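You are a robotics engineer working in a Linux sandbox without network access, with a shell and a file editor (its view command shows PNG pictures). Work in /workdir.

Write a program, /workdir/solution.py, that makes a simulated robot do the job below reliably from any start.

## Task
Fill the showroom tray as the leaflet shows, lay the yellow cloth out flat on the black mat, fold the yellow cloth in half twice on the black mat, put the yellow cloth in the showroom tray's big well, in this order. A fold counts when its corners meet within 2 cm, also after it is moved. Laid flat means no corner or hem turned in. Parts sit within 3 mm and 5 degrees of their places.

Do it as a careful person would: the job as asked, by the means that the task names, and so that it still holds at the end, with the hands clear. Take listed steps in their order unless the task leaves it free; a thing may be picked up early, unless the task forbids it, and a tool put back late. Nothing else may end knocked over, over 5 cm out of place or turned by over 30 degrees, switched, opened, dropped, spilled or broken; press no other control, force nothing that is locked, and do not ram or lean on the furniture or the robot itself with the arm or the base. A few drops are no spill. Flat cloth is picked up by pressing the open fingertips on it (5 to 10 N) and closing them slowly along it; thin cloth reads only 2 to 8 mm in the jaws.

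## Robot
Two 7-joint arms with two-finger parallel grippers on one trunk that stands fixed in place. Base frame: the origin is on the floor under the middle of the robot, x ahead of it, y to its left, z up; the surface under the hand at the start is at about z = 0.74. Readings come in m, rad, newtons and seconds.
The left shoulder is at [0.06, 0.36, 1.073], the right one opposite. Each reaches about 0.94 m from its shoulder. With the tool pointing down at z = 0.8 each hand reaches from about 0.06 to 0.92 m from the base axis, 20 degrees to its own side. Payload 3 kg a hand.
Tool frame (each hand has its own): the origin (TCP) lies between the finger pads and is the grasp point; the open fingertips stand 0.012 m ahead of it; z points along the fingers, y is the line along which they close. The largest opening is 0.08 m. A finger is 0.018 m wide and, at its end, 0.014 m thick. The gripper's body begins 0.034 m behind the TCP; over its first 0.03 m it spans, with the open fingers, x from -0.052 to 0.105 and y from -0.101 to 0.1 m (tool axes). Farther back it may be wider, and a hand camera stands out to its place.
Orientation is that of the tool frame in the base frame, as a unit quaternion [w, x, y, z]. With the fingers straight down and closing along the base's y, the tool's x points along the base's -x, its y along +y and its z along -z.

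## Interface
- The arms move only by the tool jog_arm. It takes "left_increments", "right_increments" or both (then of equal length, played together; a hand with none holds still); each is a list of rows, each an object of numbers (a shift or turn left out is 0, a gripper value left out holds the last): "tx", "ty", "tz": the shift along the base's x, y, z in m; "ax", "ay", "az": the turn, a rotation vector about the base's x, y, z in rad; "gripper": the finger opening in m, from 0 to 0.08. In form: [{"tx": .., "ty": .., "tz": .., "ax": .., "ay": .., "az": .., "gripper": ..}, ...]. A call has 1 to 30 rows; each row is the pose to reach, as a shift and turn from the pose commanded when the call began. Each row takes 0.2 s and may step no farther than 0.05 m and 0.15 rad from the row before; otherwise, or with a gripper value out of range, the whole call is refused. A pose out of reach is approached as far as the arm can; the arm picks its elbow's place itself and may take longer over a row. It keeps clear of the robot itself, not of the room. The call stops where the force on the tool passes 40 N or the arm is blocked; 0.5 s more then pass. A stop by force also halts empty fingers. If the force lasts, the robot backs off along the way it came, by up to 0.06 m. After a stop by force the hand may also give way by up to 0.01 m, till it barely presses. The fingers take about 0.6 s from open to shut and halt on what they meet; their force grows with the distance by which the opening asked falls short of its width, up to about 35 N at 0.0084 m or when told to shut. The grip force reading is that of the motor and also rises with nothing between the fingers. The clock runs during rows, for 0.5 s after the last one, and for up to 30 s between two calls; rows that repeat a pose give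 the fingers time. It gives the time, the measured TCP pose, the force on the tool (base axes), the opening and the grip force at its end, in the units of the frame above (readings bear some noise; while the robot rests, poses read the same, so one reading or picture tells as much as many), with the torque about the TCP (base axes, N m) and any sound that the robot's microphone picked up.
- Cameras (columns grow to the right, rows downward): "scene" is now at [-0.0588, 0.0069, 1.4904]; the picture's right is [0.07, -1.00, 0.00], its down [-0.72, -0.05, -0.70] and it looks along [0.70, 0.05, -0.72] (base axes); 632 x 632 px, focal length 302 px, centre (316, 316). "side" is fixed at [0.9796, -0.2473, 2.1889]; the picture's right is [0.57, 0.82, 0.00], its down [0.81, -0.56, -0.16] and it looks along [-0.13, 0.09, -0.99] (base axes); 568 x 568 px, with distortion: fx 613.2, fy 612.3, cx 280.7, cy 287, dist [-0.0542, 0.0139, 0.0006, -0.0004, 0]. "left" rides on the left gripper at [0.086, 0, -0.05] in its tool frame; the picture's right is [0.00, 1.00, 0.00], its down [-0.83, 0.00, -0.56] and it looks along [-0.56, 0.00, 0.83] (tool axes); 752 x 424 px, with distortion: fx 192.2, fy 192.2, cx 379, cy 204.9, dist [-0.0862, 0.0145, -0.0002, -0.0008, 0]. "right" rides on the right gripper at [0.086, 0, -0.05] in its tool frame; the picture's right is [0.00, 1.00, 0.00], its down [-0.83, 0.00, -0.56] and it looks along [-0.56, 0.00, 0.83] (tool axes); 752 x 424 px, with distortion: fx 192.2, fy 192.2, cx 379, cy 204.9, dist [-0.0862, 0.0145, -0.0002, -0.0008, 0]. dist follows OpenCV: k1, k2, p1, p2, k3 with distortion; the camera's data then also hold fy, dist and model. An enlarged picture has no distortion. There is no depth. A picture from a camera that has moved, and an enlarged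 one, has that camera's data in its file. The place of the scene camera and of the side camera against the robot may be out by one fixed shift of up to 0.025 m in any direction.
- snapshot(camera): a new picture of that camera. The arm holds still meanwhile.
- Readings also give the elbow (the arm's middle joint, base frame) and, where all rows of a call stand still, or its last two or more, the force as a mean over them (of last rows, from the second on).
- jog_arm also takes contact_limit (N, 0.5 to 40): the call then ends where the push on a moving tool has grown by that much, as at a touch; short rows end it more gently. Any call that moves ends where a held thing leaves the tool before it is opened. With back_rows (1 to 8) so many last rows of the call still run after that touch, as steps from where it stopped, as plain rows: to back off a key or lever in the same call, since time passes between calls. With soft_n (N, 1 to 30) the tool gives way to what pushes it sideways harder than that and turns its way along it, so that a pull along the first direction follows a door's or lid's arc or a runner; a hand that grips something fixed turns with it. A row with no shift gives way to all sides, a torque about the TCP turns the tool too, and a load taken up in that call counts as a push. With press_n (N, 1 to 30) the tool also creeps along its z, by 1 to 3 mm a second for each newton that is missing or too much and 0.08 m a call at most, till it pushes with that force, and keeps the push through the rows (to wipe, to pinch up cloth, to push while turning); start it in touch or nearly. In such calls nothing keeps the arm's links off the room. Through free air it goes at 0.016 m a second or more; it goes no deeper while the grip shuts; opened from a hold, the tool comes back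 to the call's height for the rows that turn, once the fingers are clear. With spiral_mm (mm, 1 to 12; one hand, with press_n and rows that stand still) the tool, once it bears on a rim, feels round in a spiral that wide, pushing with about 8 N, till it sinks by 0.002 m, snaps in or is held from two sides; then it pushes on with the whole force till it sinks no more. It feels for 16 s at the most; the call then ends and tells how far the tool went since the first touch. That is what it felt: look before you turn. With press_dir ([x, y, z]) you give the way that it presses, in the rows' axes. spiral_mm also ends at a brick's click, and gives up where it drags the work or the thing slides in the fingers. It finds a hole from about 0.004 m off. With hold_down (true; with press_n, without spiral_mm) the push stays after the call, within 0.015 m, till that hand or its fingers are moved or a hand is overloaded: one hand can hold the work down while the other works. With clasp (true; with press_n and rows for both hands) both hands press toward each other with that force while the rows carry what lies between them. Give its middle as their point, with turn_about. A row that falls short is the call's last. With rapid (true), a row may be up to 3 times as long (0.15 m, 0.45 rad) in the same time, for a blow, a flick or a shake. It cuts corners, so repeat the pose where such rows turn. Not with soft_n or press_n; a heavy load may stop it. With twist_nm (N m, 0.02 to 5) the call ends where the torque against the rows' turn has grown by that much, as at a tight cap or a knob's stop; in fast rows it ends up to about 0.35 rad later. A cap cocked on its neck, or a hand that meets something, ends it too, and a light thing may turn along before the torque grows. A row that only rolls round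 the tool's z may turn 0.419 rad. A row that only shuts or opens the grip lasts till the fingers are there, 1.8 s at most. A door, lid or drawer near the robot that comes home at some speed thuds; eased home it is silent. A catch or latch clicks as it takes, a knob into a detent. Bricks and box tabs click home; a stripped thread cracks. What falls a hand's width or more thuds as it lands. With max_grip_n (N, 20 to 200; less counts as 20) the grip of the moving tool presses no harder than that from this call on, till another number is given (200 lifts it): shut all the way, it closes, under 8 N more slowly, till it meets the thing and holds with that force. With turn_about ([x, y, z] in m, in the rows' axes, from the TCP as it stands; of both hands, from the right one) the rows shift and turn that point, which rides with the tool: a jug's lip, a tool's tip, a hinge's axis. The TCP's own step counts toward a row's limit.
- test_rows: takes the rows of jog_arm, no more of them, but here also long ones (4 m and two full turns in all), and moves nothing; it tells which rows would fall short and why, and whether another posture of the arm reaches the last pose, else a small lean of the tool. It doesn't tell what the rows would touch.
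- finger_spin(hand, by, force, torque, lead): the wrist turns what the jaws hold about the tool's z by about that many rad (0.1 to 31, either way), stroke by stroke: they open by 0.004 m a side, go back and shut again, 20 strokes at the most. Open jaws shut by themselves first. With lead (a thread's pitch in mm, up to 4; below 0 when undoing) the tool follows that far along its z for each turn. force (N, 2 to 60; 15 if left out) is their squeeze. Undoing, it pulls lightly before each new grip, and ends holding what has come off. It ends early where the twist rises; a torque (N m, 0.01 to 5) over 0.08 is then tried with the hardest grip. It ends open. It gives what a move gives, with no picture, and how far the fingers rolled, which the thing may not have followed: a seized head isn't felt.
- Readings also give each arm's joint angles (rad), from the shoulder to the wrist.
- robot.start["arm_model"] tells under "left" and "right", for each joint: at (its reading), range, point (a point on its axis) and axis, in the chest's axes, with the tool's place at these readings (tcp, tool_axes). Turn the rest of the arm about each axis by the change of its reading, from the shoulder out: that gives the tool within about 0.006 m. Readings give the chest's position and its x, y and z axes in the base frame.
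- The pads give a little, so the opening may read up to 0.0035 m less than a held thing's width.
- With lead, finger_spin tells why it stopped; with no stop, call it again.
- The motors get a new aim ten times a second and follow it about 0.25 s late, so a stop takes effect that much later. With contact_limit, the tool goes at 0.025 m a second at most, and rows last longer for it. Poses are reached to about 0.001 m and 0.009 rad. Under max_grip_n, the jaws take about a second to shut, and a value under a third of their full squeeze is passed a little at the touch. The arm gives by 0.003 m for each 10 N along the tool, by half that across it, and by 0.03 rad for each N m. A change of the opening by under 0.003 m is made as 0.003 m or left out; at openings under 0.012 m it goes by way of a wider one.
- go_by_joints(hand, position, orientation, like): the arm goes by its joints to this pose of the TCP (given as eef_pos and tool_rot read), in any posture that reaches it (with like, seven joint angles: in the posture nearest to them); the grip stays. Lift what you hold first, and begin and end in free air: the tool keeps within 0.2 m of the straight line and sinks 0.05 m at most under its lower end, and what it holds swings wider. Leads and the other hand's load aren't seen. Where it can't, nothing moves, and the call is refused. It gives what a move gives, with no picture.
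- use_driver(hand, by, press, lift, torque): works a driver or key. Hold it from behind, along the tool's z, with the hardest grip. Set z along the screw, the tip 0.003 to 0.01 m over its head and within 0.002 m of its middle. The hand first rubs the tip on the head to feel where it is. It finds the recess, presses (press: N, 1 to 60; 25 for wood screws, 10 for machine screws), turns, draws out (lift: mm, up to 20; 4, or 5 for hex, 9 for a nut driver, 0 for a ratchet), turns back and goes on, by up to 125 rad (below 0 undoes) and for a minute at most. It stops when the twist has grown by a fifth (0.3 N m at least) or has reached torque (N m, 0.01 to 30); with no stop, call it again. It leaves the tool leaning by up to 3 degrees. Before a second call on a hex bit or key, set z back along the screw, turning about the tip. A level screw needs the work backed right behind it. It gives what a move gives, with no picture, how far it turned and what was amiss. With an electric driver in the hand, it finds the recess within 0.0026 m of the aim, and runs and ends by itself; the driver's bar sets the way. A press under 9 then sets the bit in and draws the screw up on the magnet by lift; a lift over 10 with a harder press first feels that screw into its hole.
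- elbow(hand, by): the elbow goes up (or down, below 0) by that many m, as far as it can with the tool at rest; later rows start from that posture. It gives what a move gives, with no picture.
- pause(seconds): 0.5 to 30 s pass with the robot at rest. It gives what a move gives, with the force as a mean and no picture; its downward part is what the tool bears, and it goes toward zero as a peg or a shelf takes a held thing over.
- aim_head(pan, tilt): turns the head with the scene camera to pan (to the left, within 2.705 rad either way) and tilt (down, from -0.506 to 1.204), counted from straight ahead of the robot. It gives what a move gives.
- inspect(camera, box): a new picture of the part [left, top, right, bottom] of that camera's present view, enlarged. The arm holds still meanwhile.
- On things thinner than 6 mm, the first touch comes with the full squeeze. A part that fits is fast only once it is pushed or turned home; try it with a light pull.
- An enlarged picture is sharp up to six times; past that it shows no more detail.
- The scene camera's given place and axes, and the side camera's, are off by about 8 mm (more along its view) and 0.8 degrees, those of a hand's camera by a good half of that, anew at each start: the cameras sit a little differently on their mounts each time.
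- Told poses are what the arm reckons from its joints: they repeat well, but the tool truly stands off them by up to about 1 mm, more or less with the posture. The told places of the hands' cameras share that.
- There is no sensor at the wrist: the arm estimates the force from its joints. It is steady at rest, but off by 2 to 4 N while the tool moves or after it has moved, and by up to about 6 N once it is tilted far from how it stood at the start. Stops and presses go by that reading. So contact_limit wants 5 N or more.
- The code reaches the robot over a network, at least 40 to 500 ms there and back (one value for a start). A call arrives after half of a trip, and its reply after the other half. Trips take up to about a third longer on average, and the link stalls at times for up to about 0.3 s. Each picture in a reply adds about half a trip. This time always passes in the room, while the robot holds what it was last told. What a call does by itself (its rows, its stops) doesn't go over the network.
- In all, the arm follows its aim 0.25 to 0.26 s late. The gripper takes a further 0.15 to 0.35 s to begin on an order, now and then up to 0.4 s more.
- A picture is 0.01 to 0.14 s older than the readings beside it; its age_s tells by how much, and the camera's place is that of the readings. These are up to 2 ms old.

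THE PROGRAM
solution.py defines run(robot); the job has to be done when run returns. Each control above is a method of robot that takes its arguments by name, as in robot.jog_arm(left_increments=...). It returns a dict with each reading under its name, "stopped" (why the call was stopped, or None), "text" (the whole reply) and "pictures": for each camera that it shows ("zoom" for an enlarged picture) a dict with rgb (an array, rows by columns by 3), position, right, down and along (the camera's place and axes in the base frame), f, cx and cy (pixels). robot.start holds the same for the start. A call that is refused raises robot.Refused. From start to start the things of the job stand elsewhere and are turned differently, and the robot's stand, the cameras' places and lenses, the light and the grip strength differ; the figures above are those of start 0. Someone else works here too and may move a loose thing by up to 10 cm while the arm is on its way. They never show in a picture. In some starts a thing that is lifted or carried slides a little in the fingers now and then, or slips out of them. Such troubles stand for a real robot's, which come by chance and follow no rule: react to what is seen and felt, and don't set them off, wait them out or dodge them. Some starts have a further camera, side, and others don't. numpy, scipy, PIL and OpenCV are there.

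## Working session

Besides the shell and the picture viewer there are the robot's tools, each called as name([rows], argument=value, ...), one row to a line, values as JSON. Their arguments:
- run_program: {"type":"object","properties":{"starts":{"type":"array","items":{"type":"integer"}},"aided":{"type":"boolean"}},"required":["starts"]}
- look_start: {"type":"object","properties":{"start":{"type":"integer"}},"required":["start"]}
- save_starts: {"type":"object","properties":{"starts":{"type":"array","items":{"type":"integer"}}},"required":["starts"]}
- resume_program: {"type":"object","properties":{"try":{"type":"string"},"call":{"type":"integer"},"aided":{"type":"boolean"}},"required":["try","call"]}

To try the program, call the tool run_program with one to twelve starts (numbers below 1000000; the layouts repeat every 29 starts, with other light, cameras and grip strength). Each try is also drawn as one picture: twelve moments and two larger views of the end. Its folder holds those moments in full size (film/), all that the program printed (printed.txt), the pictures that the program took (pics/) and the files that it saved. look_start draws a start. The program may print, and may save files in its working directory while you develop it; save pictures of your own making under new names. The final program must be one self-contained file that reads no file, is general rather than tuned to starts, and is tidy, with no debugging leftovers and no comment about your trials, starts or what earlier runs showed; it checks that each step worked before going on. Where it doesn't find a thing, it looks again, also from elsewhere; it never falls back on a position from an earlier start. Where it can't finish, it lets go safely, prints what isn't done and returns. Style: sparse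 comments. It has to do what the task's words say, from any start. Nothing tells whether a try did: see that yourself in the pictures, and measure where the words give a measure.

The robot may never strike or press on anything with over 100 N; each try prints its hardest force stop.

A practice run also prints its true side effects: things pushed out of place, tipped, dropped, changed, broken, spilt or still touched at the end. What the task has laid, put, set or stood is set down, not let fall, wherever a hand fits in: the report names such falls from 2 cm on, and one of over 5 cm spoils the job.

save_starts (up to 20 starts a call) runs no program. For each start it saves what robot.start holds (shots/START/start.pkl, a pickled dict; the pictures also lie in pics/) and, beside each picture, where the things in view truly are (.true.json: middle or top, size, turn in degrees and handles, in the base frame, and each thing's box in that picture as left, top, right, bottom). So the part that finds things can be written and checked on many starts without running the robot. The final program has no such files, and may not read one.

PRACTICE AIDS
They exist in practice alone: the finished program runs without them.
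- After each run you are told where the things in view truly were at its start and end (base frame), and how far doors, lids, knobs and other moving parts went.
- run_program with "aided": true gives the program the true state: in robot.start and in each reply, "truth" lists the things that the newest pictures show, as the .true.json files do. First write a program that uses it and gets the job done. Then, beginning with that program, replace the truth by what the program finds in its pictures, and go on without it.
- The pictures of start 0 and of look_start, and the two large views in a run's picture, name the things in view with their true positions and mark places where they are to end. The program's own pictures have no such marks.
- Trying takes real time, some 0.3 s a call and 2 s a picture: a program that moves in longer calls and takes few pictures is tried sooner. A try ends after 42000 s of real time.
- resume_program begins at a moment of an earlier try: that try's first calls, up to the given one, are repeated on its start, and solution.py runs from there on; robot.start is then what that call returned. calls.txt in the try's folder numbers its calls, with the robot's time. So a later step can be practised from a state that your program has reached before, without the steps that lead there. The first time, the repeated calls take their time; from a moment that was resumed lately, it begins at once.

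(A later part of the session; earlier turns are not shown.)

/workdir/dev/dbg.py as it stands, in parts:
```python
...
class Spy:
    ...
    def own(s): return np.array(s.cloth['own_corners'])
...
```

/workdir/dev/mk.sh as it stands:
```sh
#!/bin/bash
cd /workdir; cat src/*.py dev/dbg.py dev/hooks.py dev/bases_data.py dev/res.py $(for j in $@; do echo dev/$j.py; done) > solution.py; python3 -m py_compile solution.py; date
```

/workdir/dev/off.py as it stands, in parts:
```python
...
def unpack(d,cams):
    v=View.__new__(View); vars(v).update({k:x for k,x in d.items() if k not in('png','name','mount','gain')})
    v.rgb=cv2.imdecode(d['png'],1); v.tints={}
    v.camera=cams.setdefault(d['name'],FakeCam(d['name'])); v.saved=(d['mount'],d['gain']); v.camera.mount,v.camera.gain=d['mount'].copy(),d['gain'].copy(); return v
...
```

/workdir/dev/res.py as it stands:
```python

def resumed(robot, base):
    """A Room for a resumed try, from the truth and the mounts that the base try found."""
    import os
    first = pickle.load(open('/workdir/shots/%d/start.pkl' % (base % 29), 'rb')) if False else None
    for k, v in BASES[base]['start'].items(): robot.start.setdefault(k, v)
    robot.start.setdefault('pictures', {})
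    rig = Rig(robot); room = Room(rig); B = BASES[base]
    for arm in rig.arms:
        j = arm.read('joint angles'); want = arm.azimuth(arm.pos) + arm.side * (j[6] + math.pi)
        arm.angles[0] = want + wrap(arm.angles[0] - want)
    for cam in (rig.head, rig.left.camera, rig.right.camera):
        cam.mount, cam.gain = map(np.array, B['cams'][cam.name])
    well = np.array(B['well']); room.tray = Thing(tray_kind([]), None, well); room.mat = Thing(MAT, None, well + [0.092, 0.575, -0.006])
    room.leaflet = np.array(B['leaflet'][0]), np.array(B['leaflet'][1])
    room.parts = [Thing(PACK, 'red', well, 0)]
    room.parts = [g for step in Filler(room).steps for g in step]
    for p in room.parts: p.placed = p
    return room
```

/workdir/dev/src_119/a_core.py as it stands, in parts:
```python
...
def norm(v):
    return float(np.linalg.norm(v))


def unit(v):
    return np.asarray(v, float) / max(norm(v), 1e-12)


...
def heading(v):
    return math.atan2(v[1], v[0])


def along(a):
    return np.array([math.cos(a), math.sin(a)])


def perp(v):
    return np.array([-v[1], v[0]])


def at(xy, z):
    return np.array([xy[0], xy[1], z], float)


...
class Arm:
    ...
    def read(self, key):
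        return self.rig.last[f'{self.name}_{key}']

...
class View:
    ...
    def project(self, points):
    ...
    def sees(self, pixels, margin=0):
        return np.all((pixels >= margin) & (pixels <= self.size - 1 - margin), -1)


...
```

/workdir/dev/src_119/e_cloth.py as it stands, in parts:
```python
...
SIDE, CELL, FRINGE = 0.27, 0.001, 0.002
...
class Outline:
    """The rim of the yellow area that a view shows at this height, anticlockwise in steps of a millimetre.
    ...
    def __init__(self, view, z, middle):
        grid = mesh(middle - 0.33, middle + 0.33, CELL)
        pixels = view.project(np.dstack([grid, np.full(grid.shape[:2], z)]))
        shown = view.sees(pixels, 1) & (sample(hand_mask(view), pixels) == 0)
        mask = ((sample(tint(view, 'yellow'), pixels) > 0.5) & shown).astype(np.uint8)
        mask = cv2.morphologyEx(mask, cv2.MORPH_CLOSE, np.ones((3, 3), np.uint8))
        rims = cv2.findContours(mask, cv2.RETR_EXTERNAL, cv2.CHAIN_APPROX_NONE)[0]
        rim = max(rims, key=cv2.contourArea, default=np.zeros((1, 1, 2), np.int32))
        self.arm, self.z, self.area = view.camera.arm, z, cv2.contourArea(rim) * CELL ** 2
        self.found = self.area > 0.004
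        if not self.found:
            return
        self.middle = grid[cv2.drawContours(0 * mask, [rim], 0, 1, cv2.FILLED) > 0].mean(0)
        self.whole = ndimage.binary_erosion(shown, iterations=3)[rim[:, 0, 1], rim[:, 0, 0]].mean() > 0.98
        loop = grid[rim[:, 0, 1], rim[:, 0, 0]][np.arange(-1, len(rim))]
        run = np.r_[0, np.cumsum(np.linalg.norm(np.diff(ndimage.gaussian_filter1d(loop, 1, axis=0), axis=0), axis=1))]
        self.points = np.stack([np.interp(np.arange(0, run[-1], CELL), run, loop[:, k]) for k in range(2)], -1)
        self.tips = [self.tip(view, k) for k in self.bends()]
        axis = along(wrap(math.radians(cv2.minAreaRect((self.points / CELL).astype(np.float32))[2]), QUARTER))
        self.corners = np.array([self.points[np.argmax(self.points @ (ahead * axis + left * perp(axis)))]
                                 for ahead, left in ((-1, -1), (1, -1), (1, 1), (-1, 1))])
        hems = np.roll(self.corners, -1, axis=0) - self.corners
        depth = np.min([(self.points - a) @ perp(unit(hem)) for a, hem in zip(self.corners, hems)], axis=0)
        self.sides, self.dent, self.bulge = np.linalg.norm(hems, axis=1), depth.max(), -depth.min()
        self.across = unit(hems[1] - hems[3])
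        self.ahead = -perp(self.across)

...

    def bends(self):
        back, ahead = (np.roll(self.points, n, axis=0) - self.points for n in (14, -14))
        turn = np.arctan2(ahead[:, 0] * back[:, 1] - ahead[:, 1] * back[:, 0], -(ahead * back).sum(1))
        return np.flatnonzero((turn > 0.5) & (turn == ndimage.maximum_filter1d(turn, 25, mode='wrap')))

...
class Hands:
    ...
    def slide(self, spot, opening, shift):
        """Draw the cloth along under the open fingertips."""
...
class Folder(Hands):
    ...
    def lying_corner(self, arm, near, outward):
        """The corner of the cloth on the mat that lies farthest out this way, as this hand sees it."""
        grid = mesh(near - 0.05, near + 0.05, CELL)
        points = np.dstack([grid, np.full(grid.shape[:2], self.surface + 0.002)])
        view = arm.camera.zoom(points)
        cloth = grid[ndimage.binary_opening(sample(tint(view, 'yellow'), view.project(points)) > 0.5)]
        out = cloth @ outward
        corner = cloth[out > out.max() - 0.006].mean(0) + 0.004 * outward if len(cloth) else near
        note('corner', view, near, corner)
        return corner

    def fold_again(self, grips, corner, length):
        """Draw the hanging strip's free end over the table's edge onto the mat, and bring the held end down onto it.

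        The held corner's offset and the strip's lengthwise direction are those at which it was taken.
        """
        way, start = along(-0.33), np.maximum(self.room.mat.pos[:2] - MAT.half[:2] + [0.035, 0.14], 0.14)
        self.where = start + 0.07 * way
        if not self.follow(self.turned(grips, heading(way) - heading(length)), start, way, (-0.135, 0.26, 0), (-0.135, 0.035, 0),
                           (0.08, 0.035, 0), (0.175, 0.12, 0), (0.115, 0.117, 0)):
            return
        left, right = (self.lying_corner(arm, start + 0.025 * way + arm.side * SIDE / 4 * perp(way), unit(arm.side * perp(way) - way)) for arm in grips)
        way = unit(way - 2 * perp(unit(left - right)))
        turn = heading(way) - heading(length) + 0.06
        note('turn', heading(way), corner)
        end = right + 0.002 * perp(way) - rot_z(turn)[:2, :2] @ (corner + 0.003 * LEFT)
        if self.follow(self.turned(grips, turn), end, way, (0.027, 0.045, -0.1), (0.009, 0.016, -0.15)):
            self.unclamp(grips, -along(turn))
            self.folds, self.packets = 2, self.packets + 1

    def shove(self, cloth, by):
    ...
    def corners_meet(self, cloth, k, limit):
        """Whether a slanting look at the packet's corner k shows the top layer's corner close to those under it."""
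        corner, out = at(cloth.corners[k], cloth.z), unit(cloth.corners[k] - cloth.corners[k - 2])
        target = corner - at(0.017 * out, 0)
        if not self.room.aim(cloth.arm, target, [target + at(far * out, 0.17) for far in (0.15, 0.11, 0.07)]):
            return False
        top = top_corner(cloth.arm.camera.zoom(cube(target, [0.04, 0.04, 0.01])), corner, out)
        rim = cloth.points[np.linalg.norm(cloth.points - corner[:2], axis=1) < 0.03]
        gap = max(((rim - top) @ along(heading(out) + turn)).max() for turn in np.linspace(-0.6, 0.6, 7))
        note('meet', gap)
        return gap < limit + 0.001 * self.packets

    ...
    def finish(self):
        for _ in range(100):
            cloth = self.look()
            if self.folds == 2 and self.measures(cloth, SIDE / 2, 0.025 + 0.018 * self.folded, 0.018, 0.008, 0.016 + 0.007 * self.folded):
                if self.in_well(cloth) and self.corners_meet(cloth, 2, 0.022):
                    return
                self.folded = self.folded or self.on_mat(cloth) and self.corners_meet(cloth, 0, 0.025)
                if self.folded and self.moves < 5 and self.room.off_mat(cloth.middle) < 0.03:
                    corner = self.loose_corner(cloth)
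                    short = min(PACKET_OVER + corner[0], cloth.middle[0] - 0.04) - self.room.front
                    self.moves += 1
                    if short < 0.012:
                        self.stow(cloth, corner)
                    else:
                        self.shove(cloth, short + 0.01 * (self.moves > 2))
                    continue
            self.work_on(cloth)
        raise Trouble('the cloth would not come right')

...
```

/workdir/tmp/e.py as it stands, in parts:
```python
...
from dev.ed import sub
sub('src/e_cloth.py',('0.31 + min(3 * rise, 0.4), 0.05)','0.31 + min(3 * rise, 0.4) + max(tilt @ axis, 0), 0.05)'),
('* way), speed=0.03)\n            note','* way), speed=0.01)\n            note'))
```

```bash
cd /workdir && sed -n 325,529p src/d_tray.py; grep -v 'as much as' runs/119_start197/log.txt | awk '$1>=240 && $1<=275' | cut -c1-260
```

```text
    def carriage(self, move, start):
        """The lowest free way for the part, held at this pose, to its goal."""
        room, part, load = self.room, move.part, copy.copy(move.part)
        rot = tool_rot(start[3:])
        load.pos, load.rot = (part.pos - start[:3] - 0.007 * part.kind.tall * UP) @ rot, rot.T @ part.rot
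        _, end, opening = move.hands[1]
        heights = room.table + end[2] - room.floor(move.goal.pos[:2]) + np.array([0.02, 0.028, 0.037, 0.044, 0.055, 0.075, 0.1])
        others = [other for other in room.parts if other is not part]
        return room.route(move.arm, start, end, heights[heights > start[2] + 0.003], opening, others, load)

    def take(self, move):
        """Grip the part; tell the way to its goal if that worked."""
        room, arm, part = self.room, move.arm, move.part
        _, pose, opening = move.hands[0]
        way = self.carriage(move, pose)
        if not way or not room.travel(arm, level(pose, room.table + 0.105), opening):
            note('no way', bool(way))
            self.failed += [(arm, pose), (arm, move.hands[1][1])][:2 - bool(way)]
            return None
        gone = [] if self.checked is part else self.strays(arm)
        before, others = copy.copy(part), [other for other in room.parts if other is not part]
        fit([part], [self.close_view(arm, part)], others, reaches=(0.006, 0.004, 0.002, 0.001, 0.001))
        self.checked = part if gone else None
        if part.support < 0.35 or gone:
            note('gone', *gone, part.support)
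            self.refind(set(gone) | ({part} if part.support < 0.35 else set()))
            return None
        turn = part.rot @ before.rot.T
        if norm(part.pos - before.pos) > 0.003 or abs(heading(turn[:, 0])) > 0.1:
            note('moved', part.pos - before.pos)
            return None
        pose = np.r_[part.pos + turn @ (pose[:3] - before.pos), pose[3] + heading(turn[:, 0]), pose[4:]]
        if arm.go(level(pose, arm.pos[2] - 0.004), pose, speed=0.05, contact_limit=8):
            arm.grip(0.0, rows=1, max_grip_n=25)
            if move.width - 0.005 < arm.width < opening - 0.008:
                return [level(pose, way[0][2]), *way[1:]]
            note('bad grip', arm.width)
        self.let_go(arm, opening)
        self.failed.append((arm, pose))
        self.refind([part])
        return None

    def drag(self, part):
        """Draw a lying part that no hold reaches into the open, under the fingertips; tell whether a hand got to it."""
        room, others = self.room, [other for other in self.room.parts if other is not part]
        shift = 0.04 * unit((room.tray.pos[:2] if self.in_well(part.pos) else self.yard.mean((0, 1))) - part.pos[:2])
        top, angles = at(part.pos, 2 * part.pos[2] - part.lowest + 0.005), lattice(SIXTHS, (0, 0.3, 0.6), [0])
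        for arm in self.rig.arms[::-1]:
            poses = arm.unwrap(np.c_[top - TIP * tool_rot(angles)[..., 2], angles])
            spare = np.min([np.minimum(arm.slack(some), room.gap(arm, some, 0.003, others))
                            for some in (poses, moved(poses, shift), raised(poses, 0.09))], axis=0)
            pose = poses[np.argmax(np.minimum(spare, 0.01) - 0.005 * angles[:, 1])]
            room.park(self.rig.other(arm))
            if spare.max() > 0.003 and room.travel(arm, raised(pose, 0.09), 0.003):
                note('drag', part, pose, shift)
                if arm.go(pose, speed=0.05, contact_limit=8):
                    arm.go(*[pose] * 8, moved(pose, shift), speed=0.02, press_n=7, press_dir=[0, 0, -1])
                self.let_go(arm, 0.003)
                self.refind([part])
                return True
        return False

    def let_go(self, arm, opening):
        arm.grip(opening, rows=3)
        for _ in range(3):
            if arm.go(raised(arm.pose, 0.02), level(arm.pose, max(self.room.table + 0.115, arm.pos[2] + 0.03)), speed=0.12):
                break

    def look_in_hand(self, arm, part):
        """See how the held part has slid or swung between the fingers."""
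        view, seen = self.close_view(arm, part), copy.copy(part)
        fit([seen], [view], play=IN_HAND, frame=arm.rot, reaches=(0.008, 0.006, 0.004, 0.002, 0.001, 0.001))
        if part.kind.tall and seen.support < 0.55:
            guesses = []
            for swing, slide in itertools.product((0, 0.3, -0.3, 0.6, -0.6, 0.9, -0.9, 1.2, -1.2), (0.011, 0)):
                guess, turn = copy.copy(part), rot_vec(swing * arm.rot[:, 1])
                guess.pos, guess.rot = arm.pos + turn @ (part.pos - arm.pos) + slide * arm.rot[:, 2], turn @ part.rot
                guesses.append(guess)
            swung = best_fit(guesses, [view], (), PIVOTED, arm.rot)
            if swung.support > seen.support + 0.1:
                seen, part.rot = swung, swung.rot
        note('in hand', part, seen, arm)
        slide = (seen.pos - part.pos) * (seen.support > 0.35)
        part.pos = part.pos + slide * ramp(np.array([norm(slide[:2])] * 2 + [abs(slide[2])]), 0.0012, 0.0025)

    def lower(self, arm, part, goal):
        """Bring the held part down into its place; tell whether it went in, feeling about if it meets a rim."""
        pose, before, tries = arm.pose, arm.pos, []
        foot = part.pos + (goal.rot[:, 2] - part.rot[:, 2]) * part.kind.half[2] * self.final(goal)
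        offset = (foot - arm.pos) @ arm.rot * [1, 0, 1]
        while len(tries) < 12:
            feeler = next_feeler(tries)
            pose[:3] = goal.pos - tool_rot(pose[3:]) @ offset + rot_z(pose[3]) @ at(feeler, 0)
            above = raised(pose, part.kind.rim + 0.003)
            if tries:
                arm.go(level(arm.pose, max(arm.pos[2] + 0.002, above[2])), speed=0.03)
            if arm.go(level(pose, max(arm.pos[2] - 0.003, above[2])), above, speed=0.05, contact_limit=8):
                arm.go(pose, speed=0.012, contact_limit=6)
            note('lowered', part, arm.pos - pose[:3], feeler * 1000)
            height = arm.pos[2] - pose[2]
            if arm.lost or height < 0.55 * part.kind.rim or not self.final(goal):
                return True
            tries.append((feeler + ((arm.pos - pose[:3]) @ rot_z(pose[3]))[:2], height - part.kind.rim))
            if len(tries) > 1 and min(excess for _, excess in tries) > 0.005:
                break
        part.pos = part.pos + arm.pos - before
        return False

    def carry(self, arm, part, way):
        """Take the held part along this way; tell whether it got there."""
        width, offset, turn = arm.width, (part.pos - arm.pos) @ arm.rot, arm.rot.T @ part.rot
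        arrived = arm.go(way[0], speed=0.05) and arm.go(*way[1:], speed=0.06 if part.kind.tall else 0.11)
        part.pos, part.rot, part.sunk = arm.pos + arm.rot @ offset, arm.rot @ turn, 0.0
        if not arrived and not arm.lost and arm.width > width - 0.005:
            arm.go(raised(arm.pose, self.room.table + part.kind.half[2] - part.pos[2]), speed=0.03, contact_limit=7)
        return arrived and arm.width > width - 0.005

    def follow_tray(self, measured=None):
        riders = [part for part in self.room.parts if part is not measured and self.room.off_tray(part.pos[:2]) < 0]
        self.room.follow_tray(riders + [goal for step in self.steps for goal in step])

    def make(self, move):
        room, arm, part, goal = self.room, move.arm, move.part, move.goal
        way = self.take(move)
        if not way:
            return
        origin, opening, place = copy.copy(part), max(arm.width + 0.008, move.hands[1][2]), goal
        part.placed = False
        self.vacated.append((str(part), origin.pos))
        for _ in range(4):
            if not self.carry(arm, part, way):
                note('carry failed', part, arm.width, self.rig.last['stopped'])
                self.failed += [(arm, move.hands[1][1])] * (not arm.lost)
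                self.let_go(arm, move.hands[0][2])
                self.refind([part])
                return
            self.look_in_hand(arm, part)
            held = move._replace(hands=[(arm, arm.pose, opening)])
            rescue = part.rot[:, 2] @ place.rot[:, 2] < 0.99 and self.righting(held, [0, -QUARTER, QUARTER], self.spots(part))
            if rescue:
                note('move', rescue)
                place, way = rescue.goal, self.carriage(rescue, arm.pose)
                continue
            if self.lower(arm, part, place):
                break
            place, way = origin, way[::-1]
        self.let_go(arm, opening)
        part.pos, part.rot = place.pos.copy(), place.rot @ rot_z(move.skew / 2)
        part.sunk = (room.tray.pos[2] + part.kind.rim + 0.001) * self.final(place)
        fit([part], [self.close_view(arm, part)], room.parts, reaches=(0.006, 0.005, 0.003, 0.002, 0.001, 0.001))
        note('set down', part, place, mismatch(part, place))
        play = 0.0027 + 0.0018 * part.kind.tall
        if self.final(goal) and (place is not goal or mismatch(part, goal)[0] > 0.8 * play):
            self.follow_tray(part)
        off, turned = mismatch(part, goal)
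        if part.support < 0.3:
            self.refind([part])
        elif self.final(goal) and off < play and turned < 0.075:
            part.placed = goal

    def unseated(self):
        """The placed parts that a look from above no longer shows in their places."""
        room, gone = self.room, []
        self.follow_tray()
        views = [view for spot in ((0.17, -0.04), (0, -0.12))
                 for view in room.look_down(self.rig.right, room.tray.world(at(spot, 0))[:2], 0.14, 0.26 * UP)]
        for part in room.parts:
            seen = copy.copy(part)
            fit([seen], views, [other for other in room.parts if other is not part], reaches=(0.004, 0.002, 0.001))
            note('check', seen, part.placed)
            if seen.support < 0.15 or mismatch(seen, part.placed)[0] > 0.004 + 0.002 * part.kind.tall:
                gone.append(part)
        return gone

    def next_move(self, goals):
        due = [part for part in self.room.parts if part.kind is goals[0].kind and not part.placed]
        watches = [part for part in due if part.kind is WATCH and not part.fallen]
        move = next(filter(None, (self.raising(part) for part in self.room.parts if part.fallen)), None)
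        if not move and not any(watch.button_known for watch in watches):
            lost = [watch for watch in watches if not self.read_button(watch)]
            if lost:
                return self.refind(lost)
        move = move or self.plan(goals) or next(filter(None, map(self.aside, watches)), None)
        if not move and not any(self.drag(part) for part in due if part.fallen or not part.kind.tall):
            raise Trouble(f'no way to get at the {goals[0]}')
        return move

    def fill(self):
        for _ in range(60):
            filled = [part.placed for part in self.room.parts]
            goals = next(filter(None, ([goal for goal in step if goal not in filled] for step in self.steps)), None)
            if not goals:
                gone = self.unseated()
                if gone:
                    self.refind(gone)
                if all(part.placed for part in self.room.parts):
                    return
                continue
            move = self.next_move(goals)
            if move:
                self.room.park(self.rig.other(move.arm))
                note('move', move)
                self.make(move)
        raise Trouble('the tray is not filled')
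242 MOVE right charger [0.5667 0.0184] yaw -1.8 pitch 0.0 0.0 -> [ 0.8479 -0.3249  0.7659 -1.834 ]
259   hand: shift [-2.7 -0.3  2.1] err [-0.4  2.8 -2. ] yaw 0 tilt 1/1 s0.46 w 0.0328 TRUE slide [ 1. -0. -0.]
263   lowered charger [-0.0001  0.0003  0.0011] [0. 0.]
266   down: [0.6 0. ] err [-0.1  0.4 -1.6] yaw 0 tilt 0/4 s0.75 true-goal [ 0.1 -1.1  1.6] -142.0
```

```bash
cd /workdir && cat runs/1[01]*_start*/log.txt | grep -E "lowered" | python3 -c "
import sys,re,collections
import numpy as np
D=collections.defaultdict(list)
for l in sys.stdin:
    k=re.search(r'lowered (.*?) \[',l).group(1).split()[-1]; v=[float(x) for x in re.search(r'\[(.*?)\]',l).group(1).split()]
    D[k].append(v[2]*1000)
for k,v in D.items(): print(k,len(v),np.round(np.percentile(v,[0,10,50,90,97,100]),1))
"; grep -H -E "check .*tilt [0-9]+/[1-9]" runs/1[01]*_start*/log.txt runs/09*_start*/log.txt | cut -c1-200
```

```text
charger 119 [-0.5 -0.2  0.1  0.6  1.   1.9]
pack 290 [-0.4 -0.1  0.2  2.5 11.8 26. ]
head 143 [-0.7 -0.1  0.2  2.5  6.3  7.1]
bottle 48 [-0.2  0.2  0.7  1.9  3.1  3.4]
runs/119_start197/log.txt:566   check charger [1.5 0. ] err [ 0.6 -0.2 -1.6] yaw 0 tilt 0/4 s0.74
```

```bash
cd /workdir && python3 - <<'E'
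import re,glob,numpy as np
rows=[]
for f in sorted(glob.glob('runs/*/log.txt')):
    if int(f[5:8])<85: continue
    k=None
    for l in open(f):
        m=re.search(r'MOVE \w+ (.*?) \[.*pitch (\S+)',l)
        if m: k=m.group(1).split()[-1]; p=m.group(2)
        m=re.search(r'hand: shift \[(.*?)\] err \[(.*?)\].* s([\d.]+) w',l)
        if m and k in('charger','head'):
            rows.append((k,np.array(m.group(1).split(),float),np.array(m.group(2).split(),float),float(m.group(3)),f[5:17],l.split()[0],p))
print(len(rows))
for r in rows:
    if np.linalg.norm(r[1][:2])>1.5 or np.linalg.norm(r[2][:2])>1.5 or r[3]<0.55: print(*r)
E
grep -n "CHARGER =" -A6 src/*.py | head -30; grep -n "def ramp" -A4 src/*.py; grep -n "IN_HAND" src/*.py
```

```text
378
head [-0.9  0.2  1.1] [ 0.3  0.5 -0.5] 0.47 088_start157 294 0.0
head [-0.1 -0.2  0.9] [ 0.3  0.2 -0.1] 0.53 088_start158 205 0.0
head [ 0.2 -0.1  0. ] [-0.2 -0.4 -0.1] 0.42 088_start158 224 0.0
head [ 1.  -0.1 -0.1] [ 0.3 -0.4  0.9] 0.35 088_start159 224 0.0
charger [-2.7 -0.4  2.8] [ 2.5  1.6 -1.7] 0.62 088_start160 239 0.0
head [ 0.4 -0.4 -0.2] [-0.2 -0.5  0.2] 0.31 088_start160 350 0.0
head [ 1.1 -0.5 -0.7] [ 1.3 -0.9  1.9] 0.75 088_start160 400 0.5
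head [ 2.3  0.4 -1.1] [3.1 0.4 1.6] 0.5 088_start161 277 0.35
charger [-1.5 -0.1  1. ] [-0.3  0.1 -1. ] 0.65 088_start162 166 0.0
head [-0.8 -0.3  0.1] [ 0.1 -0.1  0.8] 0.36 088_start162 273 0.0
head [ 0.5 -0.7  1.2] [-1.3 -0.5 -1.3] 0.52 088_start163 410 0.2
head [ 3.6 -0.  -1.2] [ 2.3 -0.3  2.4] 0.52 088_start163 454 0.35
head [ 1.  -0.   1.1] [ 0.8 -1.  -0.7] 0.48 088_start164 327 0.0
head [-0.4  0.1  0.5] [ 0.3 -0.8 -0.4] 0.4 088_start164 348 0.0
head [ 0.4 -0.2 -0. ] [ 0.2 -1.2 -1. ] 0.34 088_start164 370 0.0
head [-0.7 -0.   0.4] [ 0.6  0.3 -0.2] 0.51 097_start165 239 0.0
head [-0.3 -0.2  0.5] [-0.   0.2 -0.7] 0.3 097_start165 260 0.0
head [-0.8 -0.8  1.2] [ 0.5  0.6 -0.3] 0.5 097_start165 350 0.35
head [1.1 0.2 0.9] [ 0.5  0.4 -0.1] 0.51 097_start166 317 0.2
charger [-1.2 -0.9  0.7] [-1.8  0.4 -0.8] 0.66 097_start167 110 0.2
head [-1.3 -0.1  0.6] [-1.6  0.4 -1. ] 0.59 097_start167 244 0.0
head [ 0.  -0.2  0.1] [-0.3  0.1 -0.2] 0.36 097_start167 270 0.0
head [ 2.9  0.2 -0.8] [1.2 0.5 2.3] 0.59 097_start167 291 0.5
charger [-1.8 -0.1  1.6] [-0.4  0.8 -1.8] 0.76 097_start168 87 0.2
head [ 2.  0. -1.] [-0.1  0.2  0.6] 0.76 097_start169 296 0.5
charger [-1.5  0.2  1.3] [-1.4  1.1 -2.8] 0.68 097_start170 108 0.2
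head [-0.3  0.1  0.6] [-0.3  0.  -1. ] 0.49 097_start170 295 0.0
head [-0.1 -0.2  0.7] [-0.  -0.2 -0.5] 0.34 097_start170 371 0.0
charger [-3.  -0.5  1.9] [ 1.6  1.9 -2.4] 0.65 097_start171 269 0.0
head [-1.2 -0.   0.5] [-0.4  1.9 -1.4] 0.51 097_start171 311 0.0
charger [ 0.5 -0.2  0.8] [ 0.5 -1.7  0.8] 0.7 097_start172 121 0.2
charger [ 0.2 -0.   0.8] [ 0.4 -1.8  0.2] 0.69 097_start172 142 0.35
charger [0.  0.1 0.1] [-0.1 -2.2  1.3] 0.67 097_start172 162 0.5
head [ 0.  -0.1  0.7] [ 0.8 -1.7  0.4] 0.44 097_start172 210 0.0
head [-0.1  0.1  0.8] [ 0.4 -1.6 -0. ] 0.71 097_start172 232 0.2
head [ 0.6 -0.3  0.4] [ 0.2 -2.   1.2] 0.7 097_start172 277 0.35
head [-1.2  0.   0.2] [ 0.6  0.2 -0.4] 0.44 101_start173 220 0.0
charger [-2.  -0.3  2.2] [-1.2  0.1 -1.4] 0.62 101_start174 137 0.0
head [-1.2  0.2  1.7] [ 0.7  1.3 -1.3] 0.47 101_start174 321 0.0
head [-0.9 -0.6  1.9] [ 1.4 -0.3 -0.9] 0.54 101_start174 415 0.0
head [ 0.2 -0.2 -0.4] [ 0.2 -0.4  0.3] 0.53 101_start175 272 0.2
head [ 0.7 -0.1 -0.3] [-0.4 -0.9  0.1] 0.32 101_start175 293 0.0
head [-0.2 -0.  -0.1] [-0.7 -0.5  0.3] 0.37 101_start175 319 0.0
head [ 1.5  0.2 -0.5] [ 0.3 -1.1  0.9] 0.33 101_start175 394 0.35
head [4.5 0.  3.4] [-2.3 -0.  -0.2] 0.14 101_start176 490 0.65
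head [-0.5 -0.2  0.9] [-0.3  1.3 -0.2] 0.27 101_start177 335 0.0
head [ 0.6 -0.1 -0.7] [ 0.4 -0.4  1.5] 0.35 101_start177 358 0.35
head [-0.2  0.1 -0.7] [ 1.1 -0.2  0.9] 0.41 101_start177 408 0.0
charger [-1.7  0.1  1.8] [-0.5  0.7 -2.1] 0.72 101_start178 151 0.2
head [-0.8  0.1  0.5] [ 0.5  1.1 -0.5] 0.52 101_start178 344 0.0
head [ 3.5 -0.1 -1.8] [2.6 0.5 3. ] 0.43 101_start178 456 0.35
head [-4.  -0.   1.5] [ 0.1 -0.8 -0.9] 0.81 101_start178 510 0.35
head [ 1.3  0.2 -0.9] [1.2 0.7 0.9] 0.45 101_start178 543 0.35
charger [-1.5  0.6  1.2] [-0.9 -0.5 -0.9] 0.73 101_start180 122 0.2
head [ 0.  -0.2  0. ] [-0.3  0.4 -0. ] 0.34 101_start180 304 0.0
head [ 2.7 -0.1 -1.6] [ 2.4 -0.1  3.1] 0.63 106_start179 297 0.35
head [-1.1 -0.   1.4] [-0.1  0.2 -1.5] 0.52 106_start181 338 0.0
head [0.5 0.  1. ] [ 0.1 -0.2 -0.3] 0.39 106_start182 221 0.0
charger [-2.2  0.3  1.5] [-1.   0.5 -1.9] 0.49 106_start183 147 0.2
head [0.5 0.  0.1] [-0.3 -1.3  0.5] 0.49 106_start183 356 0.0
head [ 0.2 -0.  -0.6] [ 0.1 -0.8 -0.6] 0.31 106_start183 380 0.0
head [ 3.3 -0.2  1.1] [-0.1 -0.6  0.2] 0.24 106_start183 471 0.5
head [ 0.5 -0.  -0.2] [ 0.  -0.6  0.6] 0.38 106_start183 502 0.0
charger [-2.1 -0.4  1.3] [-1.   0.2 -2.7] 0.6 106_start184 250 0.65
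charger [-1.9  0.5  2.4] [-0.  -0.   0.5] 0.74 106_start184 278 0.5
head [ 0.7 -0.1 -0.2] [-0.5  1.   0. ] 0.51 106_start184 469 0.0
head [0.4 0.1 0.2] [-1.   0.8 -1.2] 0.41 106_start185 537 0.0
head [-2.1 -0.2  1.6] [-1.3  2.  -1.8] 0.27 106_start185 560 0.0
head [-0.5 -0.1  0.4] [-0.3  1.3 -1.3] 0.44 106_start185 588 0.0
charger [-1.   0.4  1.4] [-0.7  1.7  0.1] 0.76 106_start186 122 0.2
charger [-0.2 -0.   1. ] [-0.2  1.6 -0.1] 0.74 106_start186 146 0.2
charger [-0.3  0.4  0.4] [-0.   1.6 -0.4] 0.75 106_start186 194 0.35
head [-0.3 -0.3  0.6] [ 0.9  1.1 -0.3] 0.42 106_start186 295 0.0
head [ 0.7 -0.3  0.5] [0.9 1.6 0.4] 0.45 106_start186 320 0.0
head [-0.2  0.2  0. ] [-0.6  1.4  0.5] 0.73 106_start186 347 0.0
head [0.3 0.5 0.2] [0.5 1.8 0.9] 0.62 106_start186 394 0.0
head [-0.5  0.1  0.2] [-0.1  1.3  0.3] 0.53 106_start187 206 0.0
head [ 1.4 -0.1  0.1] [-0.4  0.6 -0. ] 0.36 106_start187 225 0.0
head [ 1.7 -0.1 -1.6] [-0.6 -0.7  1.7] 0.62 106_start187 296 0.5
head [ 0.9 -0.2 -0.8] [0.3 1.5 1.5] 0.68 106_start187 351 0.5
head [-0.3  0.2 -1.1] [ 0.5 -1.1  0.9] 0.46 111_start162 560 0.0
head [-0.7 -0.2  0.3] [ 0.   0.2 -0.2] 0.51 112_start185 722 0.0
charger [-1.5  0.2  1.3] [-0.7  0.5 -1.3] 0.74 113_start188 130 0.2
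head [ 1.  -0.2 -0.3] [-1.  -0.3 -0.1] 0.25 113_start188 282 0.0
head [ 1.4 -0.3  2.7] [-1.3 -0.2  0.3] 0.54 113_start188 440 0.0
head [-3.1 -0.3  2. ] [-2.1 -0.8 -1.7] 0.76 113_start188 1058 -0.0
head [0.9 0.2 0.2] [-0.2 -1.2  0.4] 0.36 113_start188 1090 0.0
charger [-1.4  0.6  1.3] [-0.2  1.  -1.8] 0.72 113_start189 107 0.2
charger [-2.4  0.1  2. ] [ 1.2  1.5 -2.9] 0.64 113_start189 195 0.0
head [-0.5 -0.1  0.6] [-0.1  0.7 -0.1] 0.53 113_start189 286 0.0
head [ 3.3  0.3 -0.9] [ 1.6 -0.   2.7] 0.68 113_start189 324 0.5
head [ 0.2 -0.1  0.1] [ 0.3 -0.6  0.2] 0.31 113_start191 333 0.0
head [ 2.7  0.4 -1.6] [ 3.1 -0.2  2.9] 0.48 113_start192 363 0.35
charger [0.1 0.7 0.8] [-0.6  1.4 -0.5] 0.72 113_start193 129 0.2
head [-1.  -0.1  0.4] [-0.3  1.9  0.3] 0.51 113_start193 301 0.0
head [-0.2 -0.2  0.1] [-0.6  1.   0.5] 0.31 113_start193 322 0.0
head [-0.  -0.   0.6] [0.4 0.9 0.7] 0.43 113_start193 345 0.0
head [-0.2 -0.3 -0.2] [0.8 0.9 0.3] 0.5 113_start193 372 0.0
head [-0.2 -0.1  0.3] [-0.8 -0.  -0.3] 0.49 119_start194 211 0.0
head [ 0.9  0.  -1. ] [-0.2 -0.6  0. ] 0.5 119_start195 392 0.2
head [-1.4 -0.2  0.8] [-0.6  1.5 -0.6] 0.46 119_start195 486 0.0
charger [-1.5 -0.7  1.4] [-0.7  0.3 -2.1] 0.7 119_start197 107 0.2
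charger [-1.4 -0.6  0.3] [ 0.  -0.2 -0.6] 0.74 119_start197 227 0.65
charger [-2.7 -0.3  2.1] [-0.4  2.8 -2. ] 0.46 119_start197 259 0.0
head [ 0.4 -0.6 -0.6] [-0.7  0.5 -0.1] 0.46 119_start197 370 0.0
head [-1.2 -0.1  0.5] [ 0.2  1.6 -0.3] 0.38 119_start197 421 0.0
charger [-1.6 -0.4  1.5] [-0.2  2.  -1.7] 0.69 119_start198 134 0.0
head [ 2.5  0.  -1.6] [-0.3  0.7  1.6] 0.78 119_start198 243 0.5
charger [-1.4  0.1  0.9] [-0.8  1.3 -2.7] 0.71 119_start199 99 0.2
head [-0.3 -0.1  2.8] [-0.   0.2 -0.7] 0.52 119_start199 338 0.0
head [ 0.4 -0.1 -0.3] [0.3 0.3 0.2] 0.41 119_start199 358 0.0
charger [-1.7 -0.7  1.9] [ 1.7  2.3 -1.2] 0.62 119_start200 246 0.0
head [ 1.5 -0.4 -0.6] [0.5 0.4 1.3] 0.64 119_start200 302 0.35
charger [-1.9 -0.3  4.2] [-0.6 -0.5 -1.1] 0.78 119_start201 193 0.2
head [ 0.5  0.2 -0. ] [ 0.7 -0.1 -0.1] 0.52 119_start201 224 0.0
head [ 0.9 -0.1  2.4] [ 0.5 -2.1  1. ] 0.36 119_start201 243 0.0
head [ 0.1 -0.2 -0. ] [-0.3 -0.7  0.2] 0.39 119_start201 310 0.0
src/b_see.py:109:CHARGER = Kind('charger', (0.017, 0.017, 0.0065), 0.017, [CHARGER_BODY],
src/b_see.py-110-               [(CHARGER_BODY, None, 1, []), (CHARGER_DOT, None, -1, [])])
src/b_see.py-111-BOTTLE = Kind('bottle', (0.014, 0.014, 0.04), 0.014, [np.r_[BOTTLE_FOOT, BOTTLE_SHOULDER], BOTTLE_CAP],
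src/b_see.py-112-              [(BOTTLE_FOOT, None, 1, [BOTTLE_LABEL, BOTTLE_SHOULDER]), (BOTTLE_SHOULDER, None, 1, [BOTTLE_CAP])])
src/b_see.py-113-
src/b_see.py-114-SIXTHS, QUARTER = np.arange(12) * math.pi / 6, math.pi / 2
src/b_see.py-115-# how a tall part may rest: its tip, its yaws, and where along it the colour is seen
src/b_see.py:11:def ramp(v, low, high):
src/b_see.py-12-    return np.clip((v - low) / (high - low), 0, 1)
src/b_see.py-13-
src/b_see.py-14-
src/b_see.py-15-def balance(view):
src/d_tray.py:6:IN_HAND = np.array([0.003, 0.0003, 0.003, 0.005, 0.01, 0.005])
src/d_tray.py:397:        fit([seen], [view], play=IN_HAND, frame=arm.rot, reaches=(0.008, 0.006, 0.004, 0.002, 0.001, 0.001))
```

```bash
cd /workdir && grep -n "class View" -A32 src/a_core.py
```

```text
253:class View:
254-    """One picture; its camera's told place is corrected by that camera's mount error."""
255-
256-    def __init__(self, data, camera):
257-        self.rgb, self.camera = data['rgb'], camera
258-        self.told_pos = np.array(data['position'], float)
259-        u, _, vt = np.linalg.svd(np.array([data['right'], data['down'], data['along']], float).T)
260-        self.told_rot = u @ vt
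261-        self.focal = np.array([data['f'], data.get('fy', data['f'])])
262-        self.centre = np.array([data['cx'], data['cy']]) - 0.5
263-        self.dist = np.array(data['dist'], float) if 'dist' in data else None
264-        self.size = np.array(self.rgb.shape[1::-1])
265-        self.hands = {arm.name: (arm.pos, arm.rot, arm.width) for arm in camera.rig.arms}
266-        self.tints = {}
267-
268-    def pose(self):
269-        mount = self.camera.mount
270-        return self.told_pos + self.told_rot @ mount[:3], self.told_rot @ rot_vec(mount[3:])
271-
272-    @property
273-    def eye(self):
274-        return self.pose()[0]
275-
276-    def project(self, points):
277-        pos, rot = self.pose()
278-        q = (np.asarray(points, float) - pos) @ rot
279-        xy = q[..., :2] / np.maximum(q[..., 2:], 1e-3)
280-        if self.dist is not None:
281-            k1, k2, p1, p2, k3 = self.dist
282-            x, y = xy[..., 0], xy[..., 1]
283-            r2 = x * x + y * y
284-            k = 1 + r2 * (k1 + r2 * (k2 + r2 * k3))
285-            xy = np.stack([x * k + 2 * p1 * x * y + p2 * (r2 + 2 * x * x),
```

```bash
cd /workdir && python3 - <<'E'
import sys; sys.path.insert(0,'.')
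from dev.ed import sub
sub('src/d_tray.py',
("""        slide = (seen.pos - part.pos) * (seen.support > 0.35)
""", """        slide, sight = (seen.pos - part.pos) * (seen.support > 0.35), (part.pos - view.eye) / norm((part.pos - view.eye)[:2])
        # One view tells little about how far off a small part is.
        slide -= sight * np.clip(slide[:2] @ sight[:2], -0.002, 0.002) * (not part.kind.tall)
"""))
sub('src/e_cloth.py',
("for k in self.bends()]", "for k in self.bends(14, 0.5)]"),
("""    def bends(self):
        back, ahead = (np.roll(self.points, n, axis=0) - self.points for n in (14, -14))
""", """    def bends(self, reach, least):
        back, ahead = (np.roll(self.points, n, axis=0) - self.points for n in (reach, -reach))
"""),
("(turn > 0.5) & (turn == ndimage.maximum_filter1d(turn, 25, mode='wrap'))", "(turn > least) & (turn == ndimage.maximum_filter1d(turn, 2 * reach - 3, mode='wrap'))"),
("""        \"\"\"The corner of the cloth on the mat that lies farthest out this way, as this hand sees it.\"\"\"
""", """        \"\"\"The corner on the mat that lies farthest out this way, and how far from it another layer's corner shows.\"\"\"
"""),
("""        note('corner', view, near, corner)
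        return corner
""", """        note('corner', view, near, corner)
        strip = Outline(view, self.surface + 0.002, near)
        tips = [tip for tip in strip.points[strip.bends(8, 0.8)] if view.sees(view.project(at(tip, strip.z)), 15)] if strip.found else []
        return corner, max((norm(tip - corner) for tip in tips if norm(tip - corner) < 0.045), default=0)
"""),
("""        left, right = (self.lying_corner(arm, start + 0.025 * way + arm.side * SIDE / 4 * perp(way), unit(arm.side * perp(way) - way)) for arm in grips)
""", """        (left, _), (right, split) = (self.lying_corner(arm, start + 0.025 * way + arm.side * SIDE / 4 * perp(way),
                                                       unit(arm.side * perp(way) - way)) for arm in grips)
"""),
("note('turn', heading(way), corner)", "note('turn', heading(way), corner, 'split', round(split * 1000))"),
("            self.folds, self.packets = 2, self.packets + 1\n", "            self.folds, self.packets = 2 * (split < 0.018 + 0.003 * self.packets), self.packets + 1\n"),
("limit + 0.001 * self.packets", "limit + 0.0015 * self.packets"),
("self.corners_meet(cloth, 2, 0.022)", "self.corners_meet(cloth, 2, 0.0185)"),
("self.corners_meet(cloth, 0, 0.025)", "self.corners_meet(cloth, 0, 0.024)"),
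)
E
cat > dev/lc2.py <<'E'
import sys; sys.argv=sys.argv[:1]
exec(open('/workdir/dev/lc.py').read())
import types
note=lambda *a:None
R=[]
for run,L in D.items():
    for t,dd in L:
        if 'lying_corner' not in t or dd['name']!='right': continue
        v=unpack(dd,{}); own=np.array([x for x in dd['things'] if 'cloth' in x['name']][0]['own_corners']); low=own[np.argsort(own[:,2])[:2]]
        near=low[0,:2]+[0.005,0]; way=along(-0.33); outward=unit(-perp(way)-way)
        arm=types.SimpleNamespace(camera=types.SimpleNamespace(zoom=lambda p:v))
        c,s=Folder.lying_corner(types.SimpleNamespace(surface=0.742),arm,near,outward)
        R.append((round(norm(low[0]-low[1])*1000),round(s*1000)))
print(sorted(R,reverse=True))
E
python3 dev/lc2.py
```

```text
[(33, 40), (22, 22), (21, 28), (21, 4), (20, 22), (16, 13), (16, 12), (15, 12), (13, 28), (13, 10), (11, 8), (11, 3), (9, 9), (9, 1), (9, 1), (9, 1), (9, 1), (9, 0), (8, 7), (8, 4), (8, 1), (8, 1), (8, 1), (7, 1), (7, 1), (7, 1), (6, 3), (6, 2), (6, 0), (5, 3), (5, 3), (5, 2), (5, 2), (5, 1), (4, 3), (4, 3), (4, 2), (4, 2), (4, 2), (3, 4), (3, 2), (3, 2), (3, 1), (3, 1), (2, 5), (2, 2), (2, 1), (2, 1), (2, 1), (1, 2), (1, 1), (1, 1)]
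```

```bash
cd /workdir && dev/mk.sh m_cloth k5; rm -rf dev/src_120; cp -r src dev/src_120
```

```text
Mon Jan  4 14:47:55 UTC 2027
```

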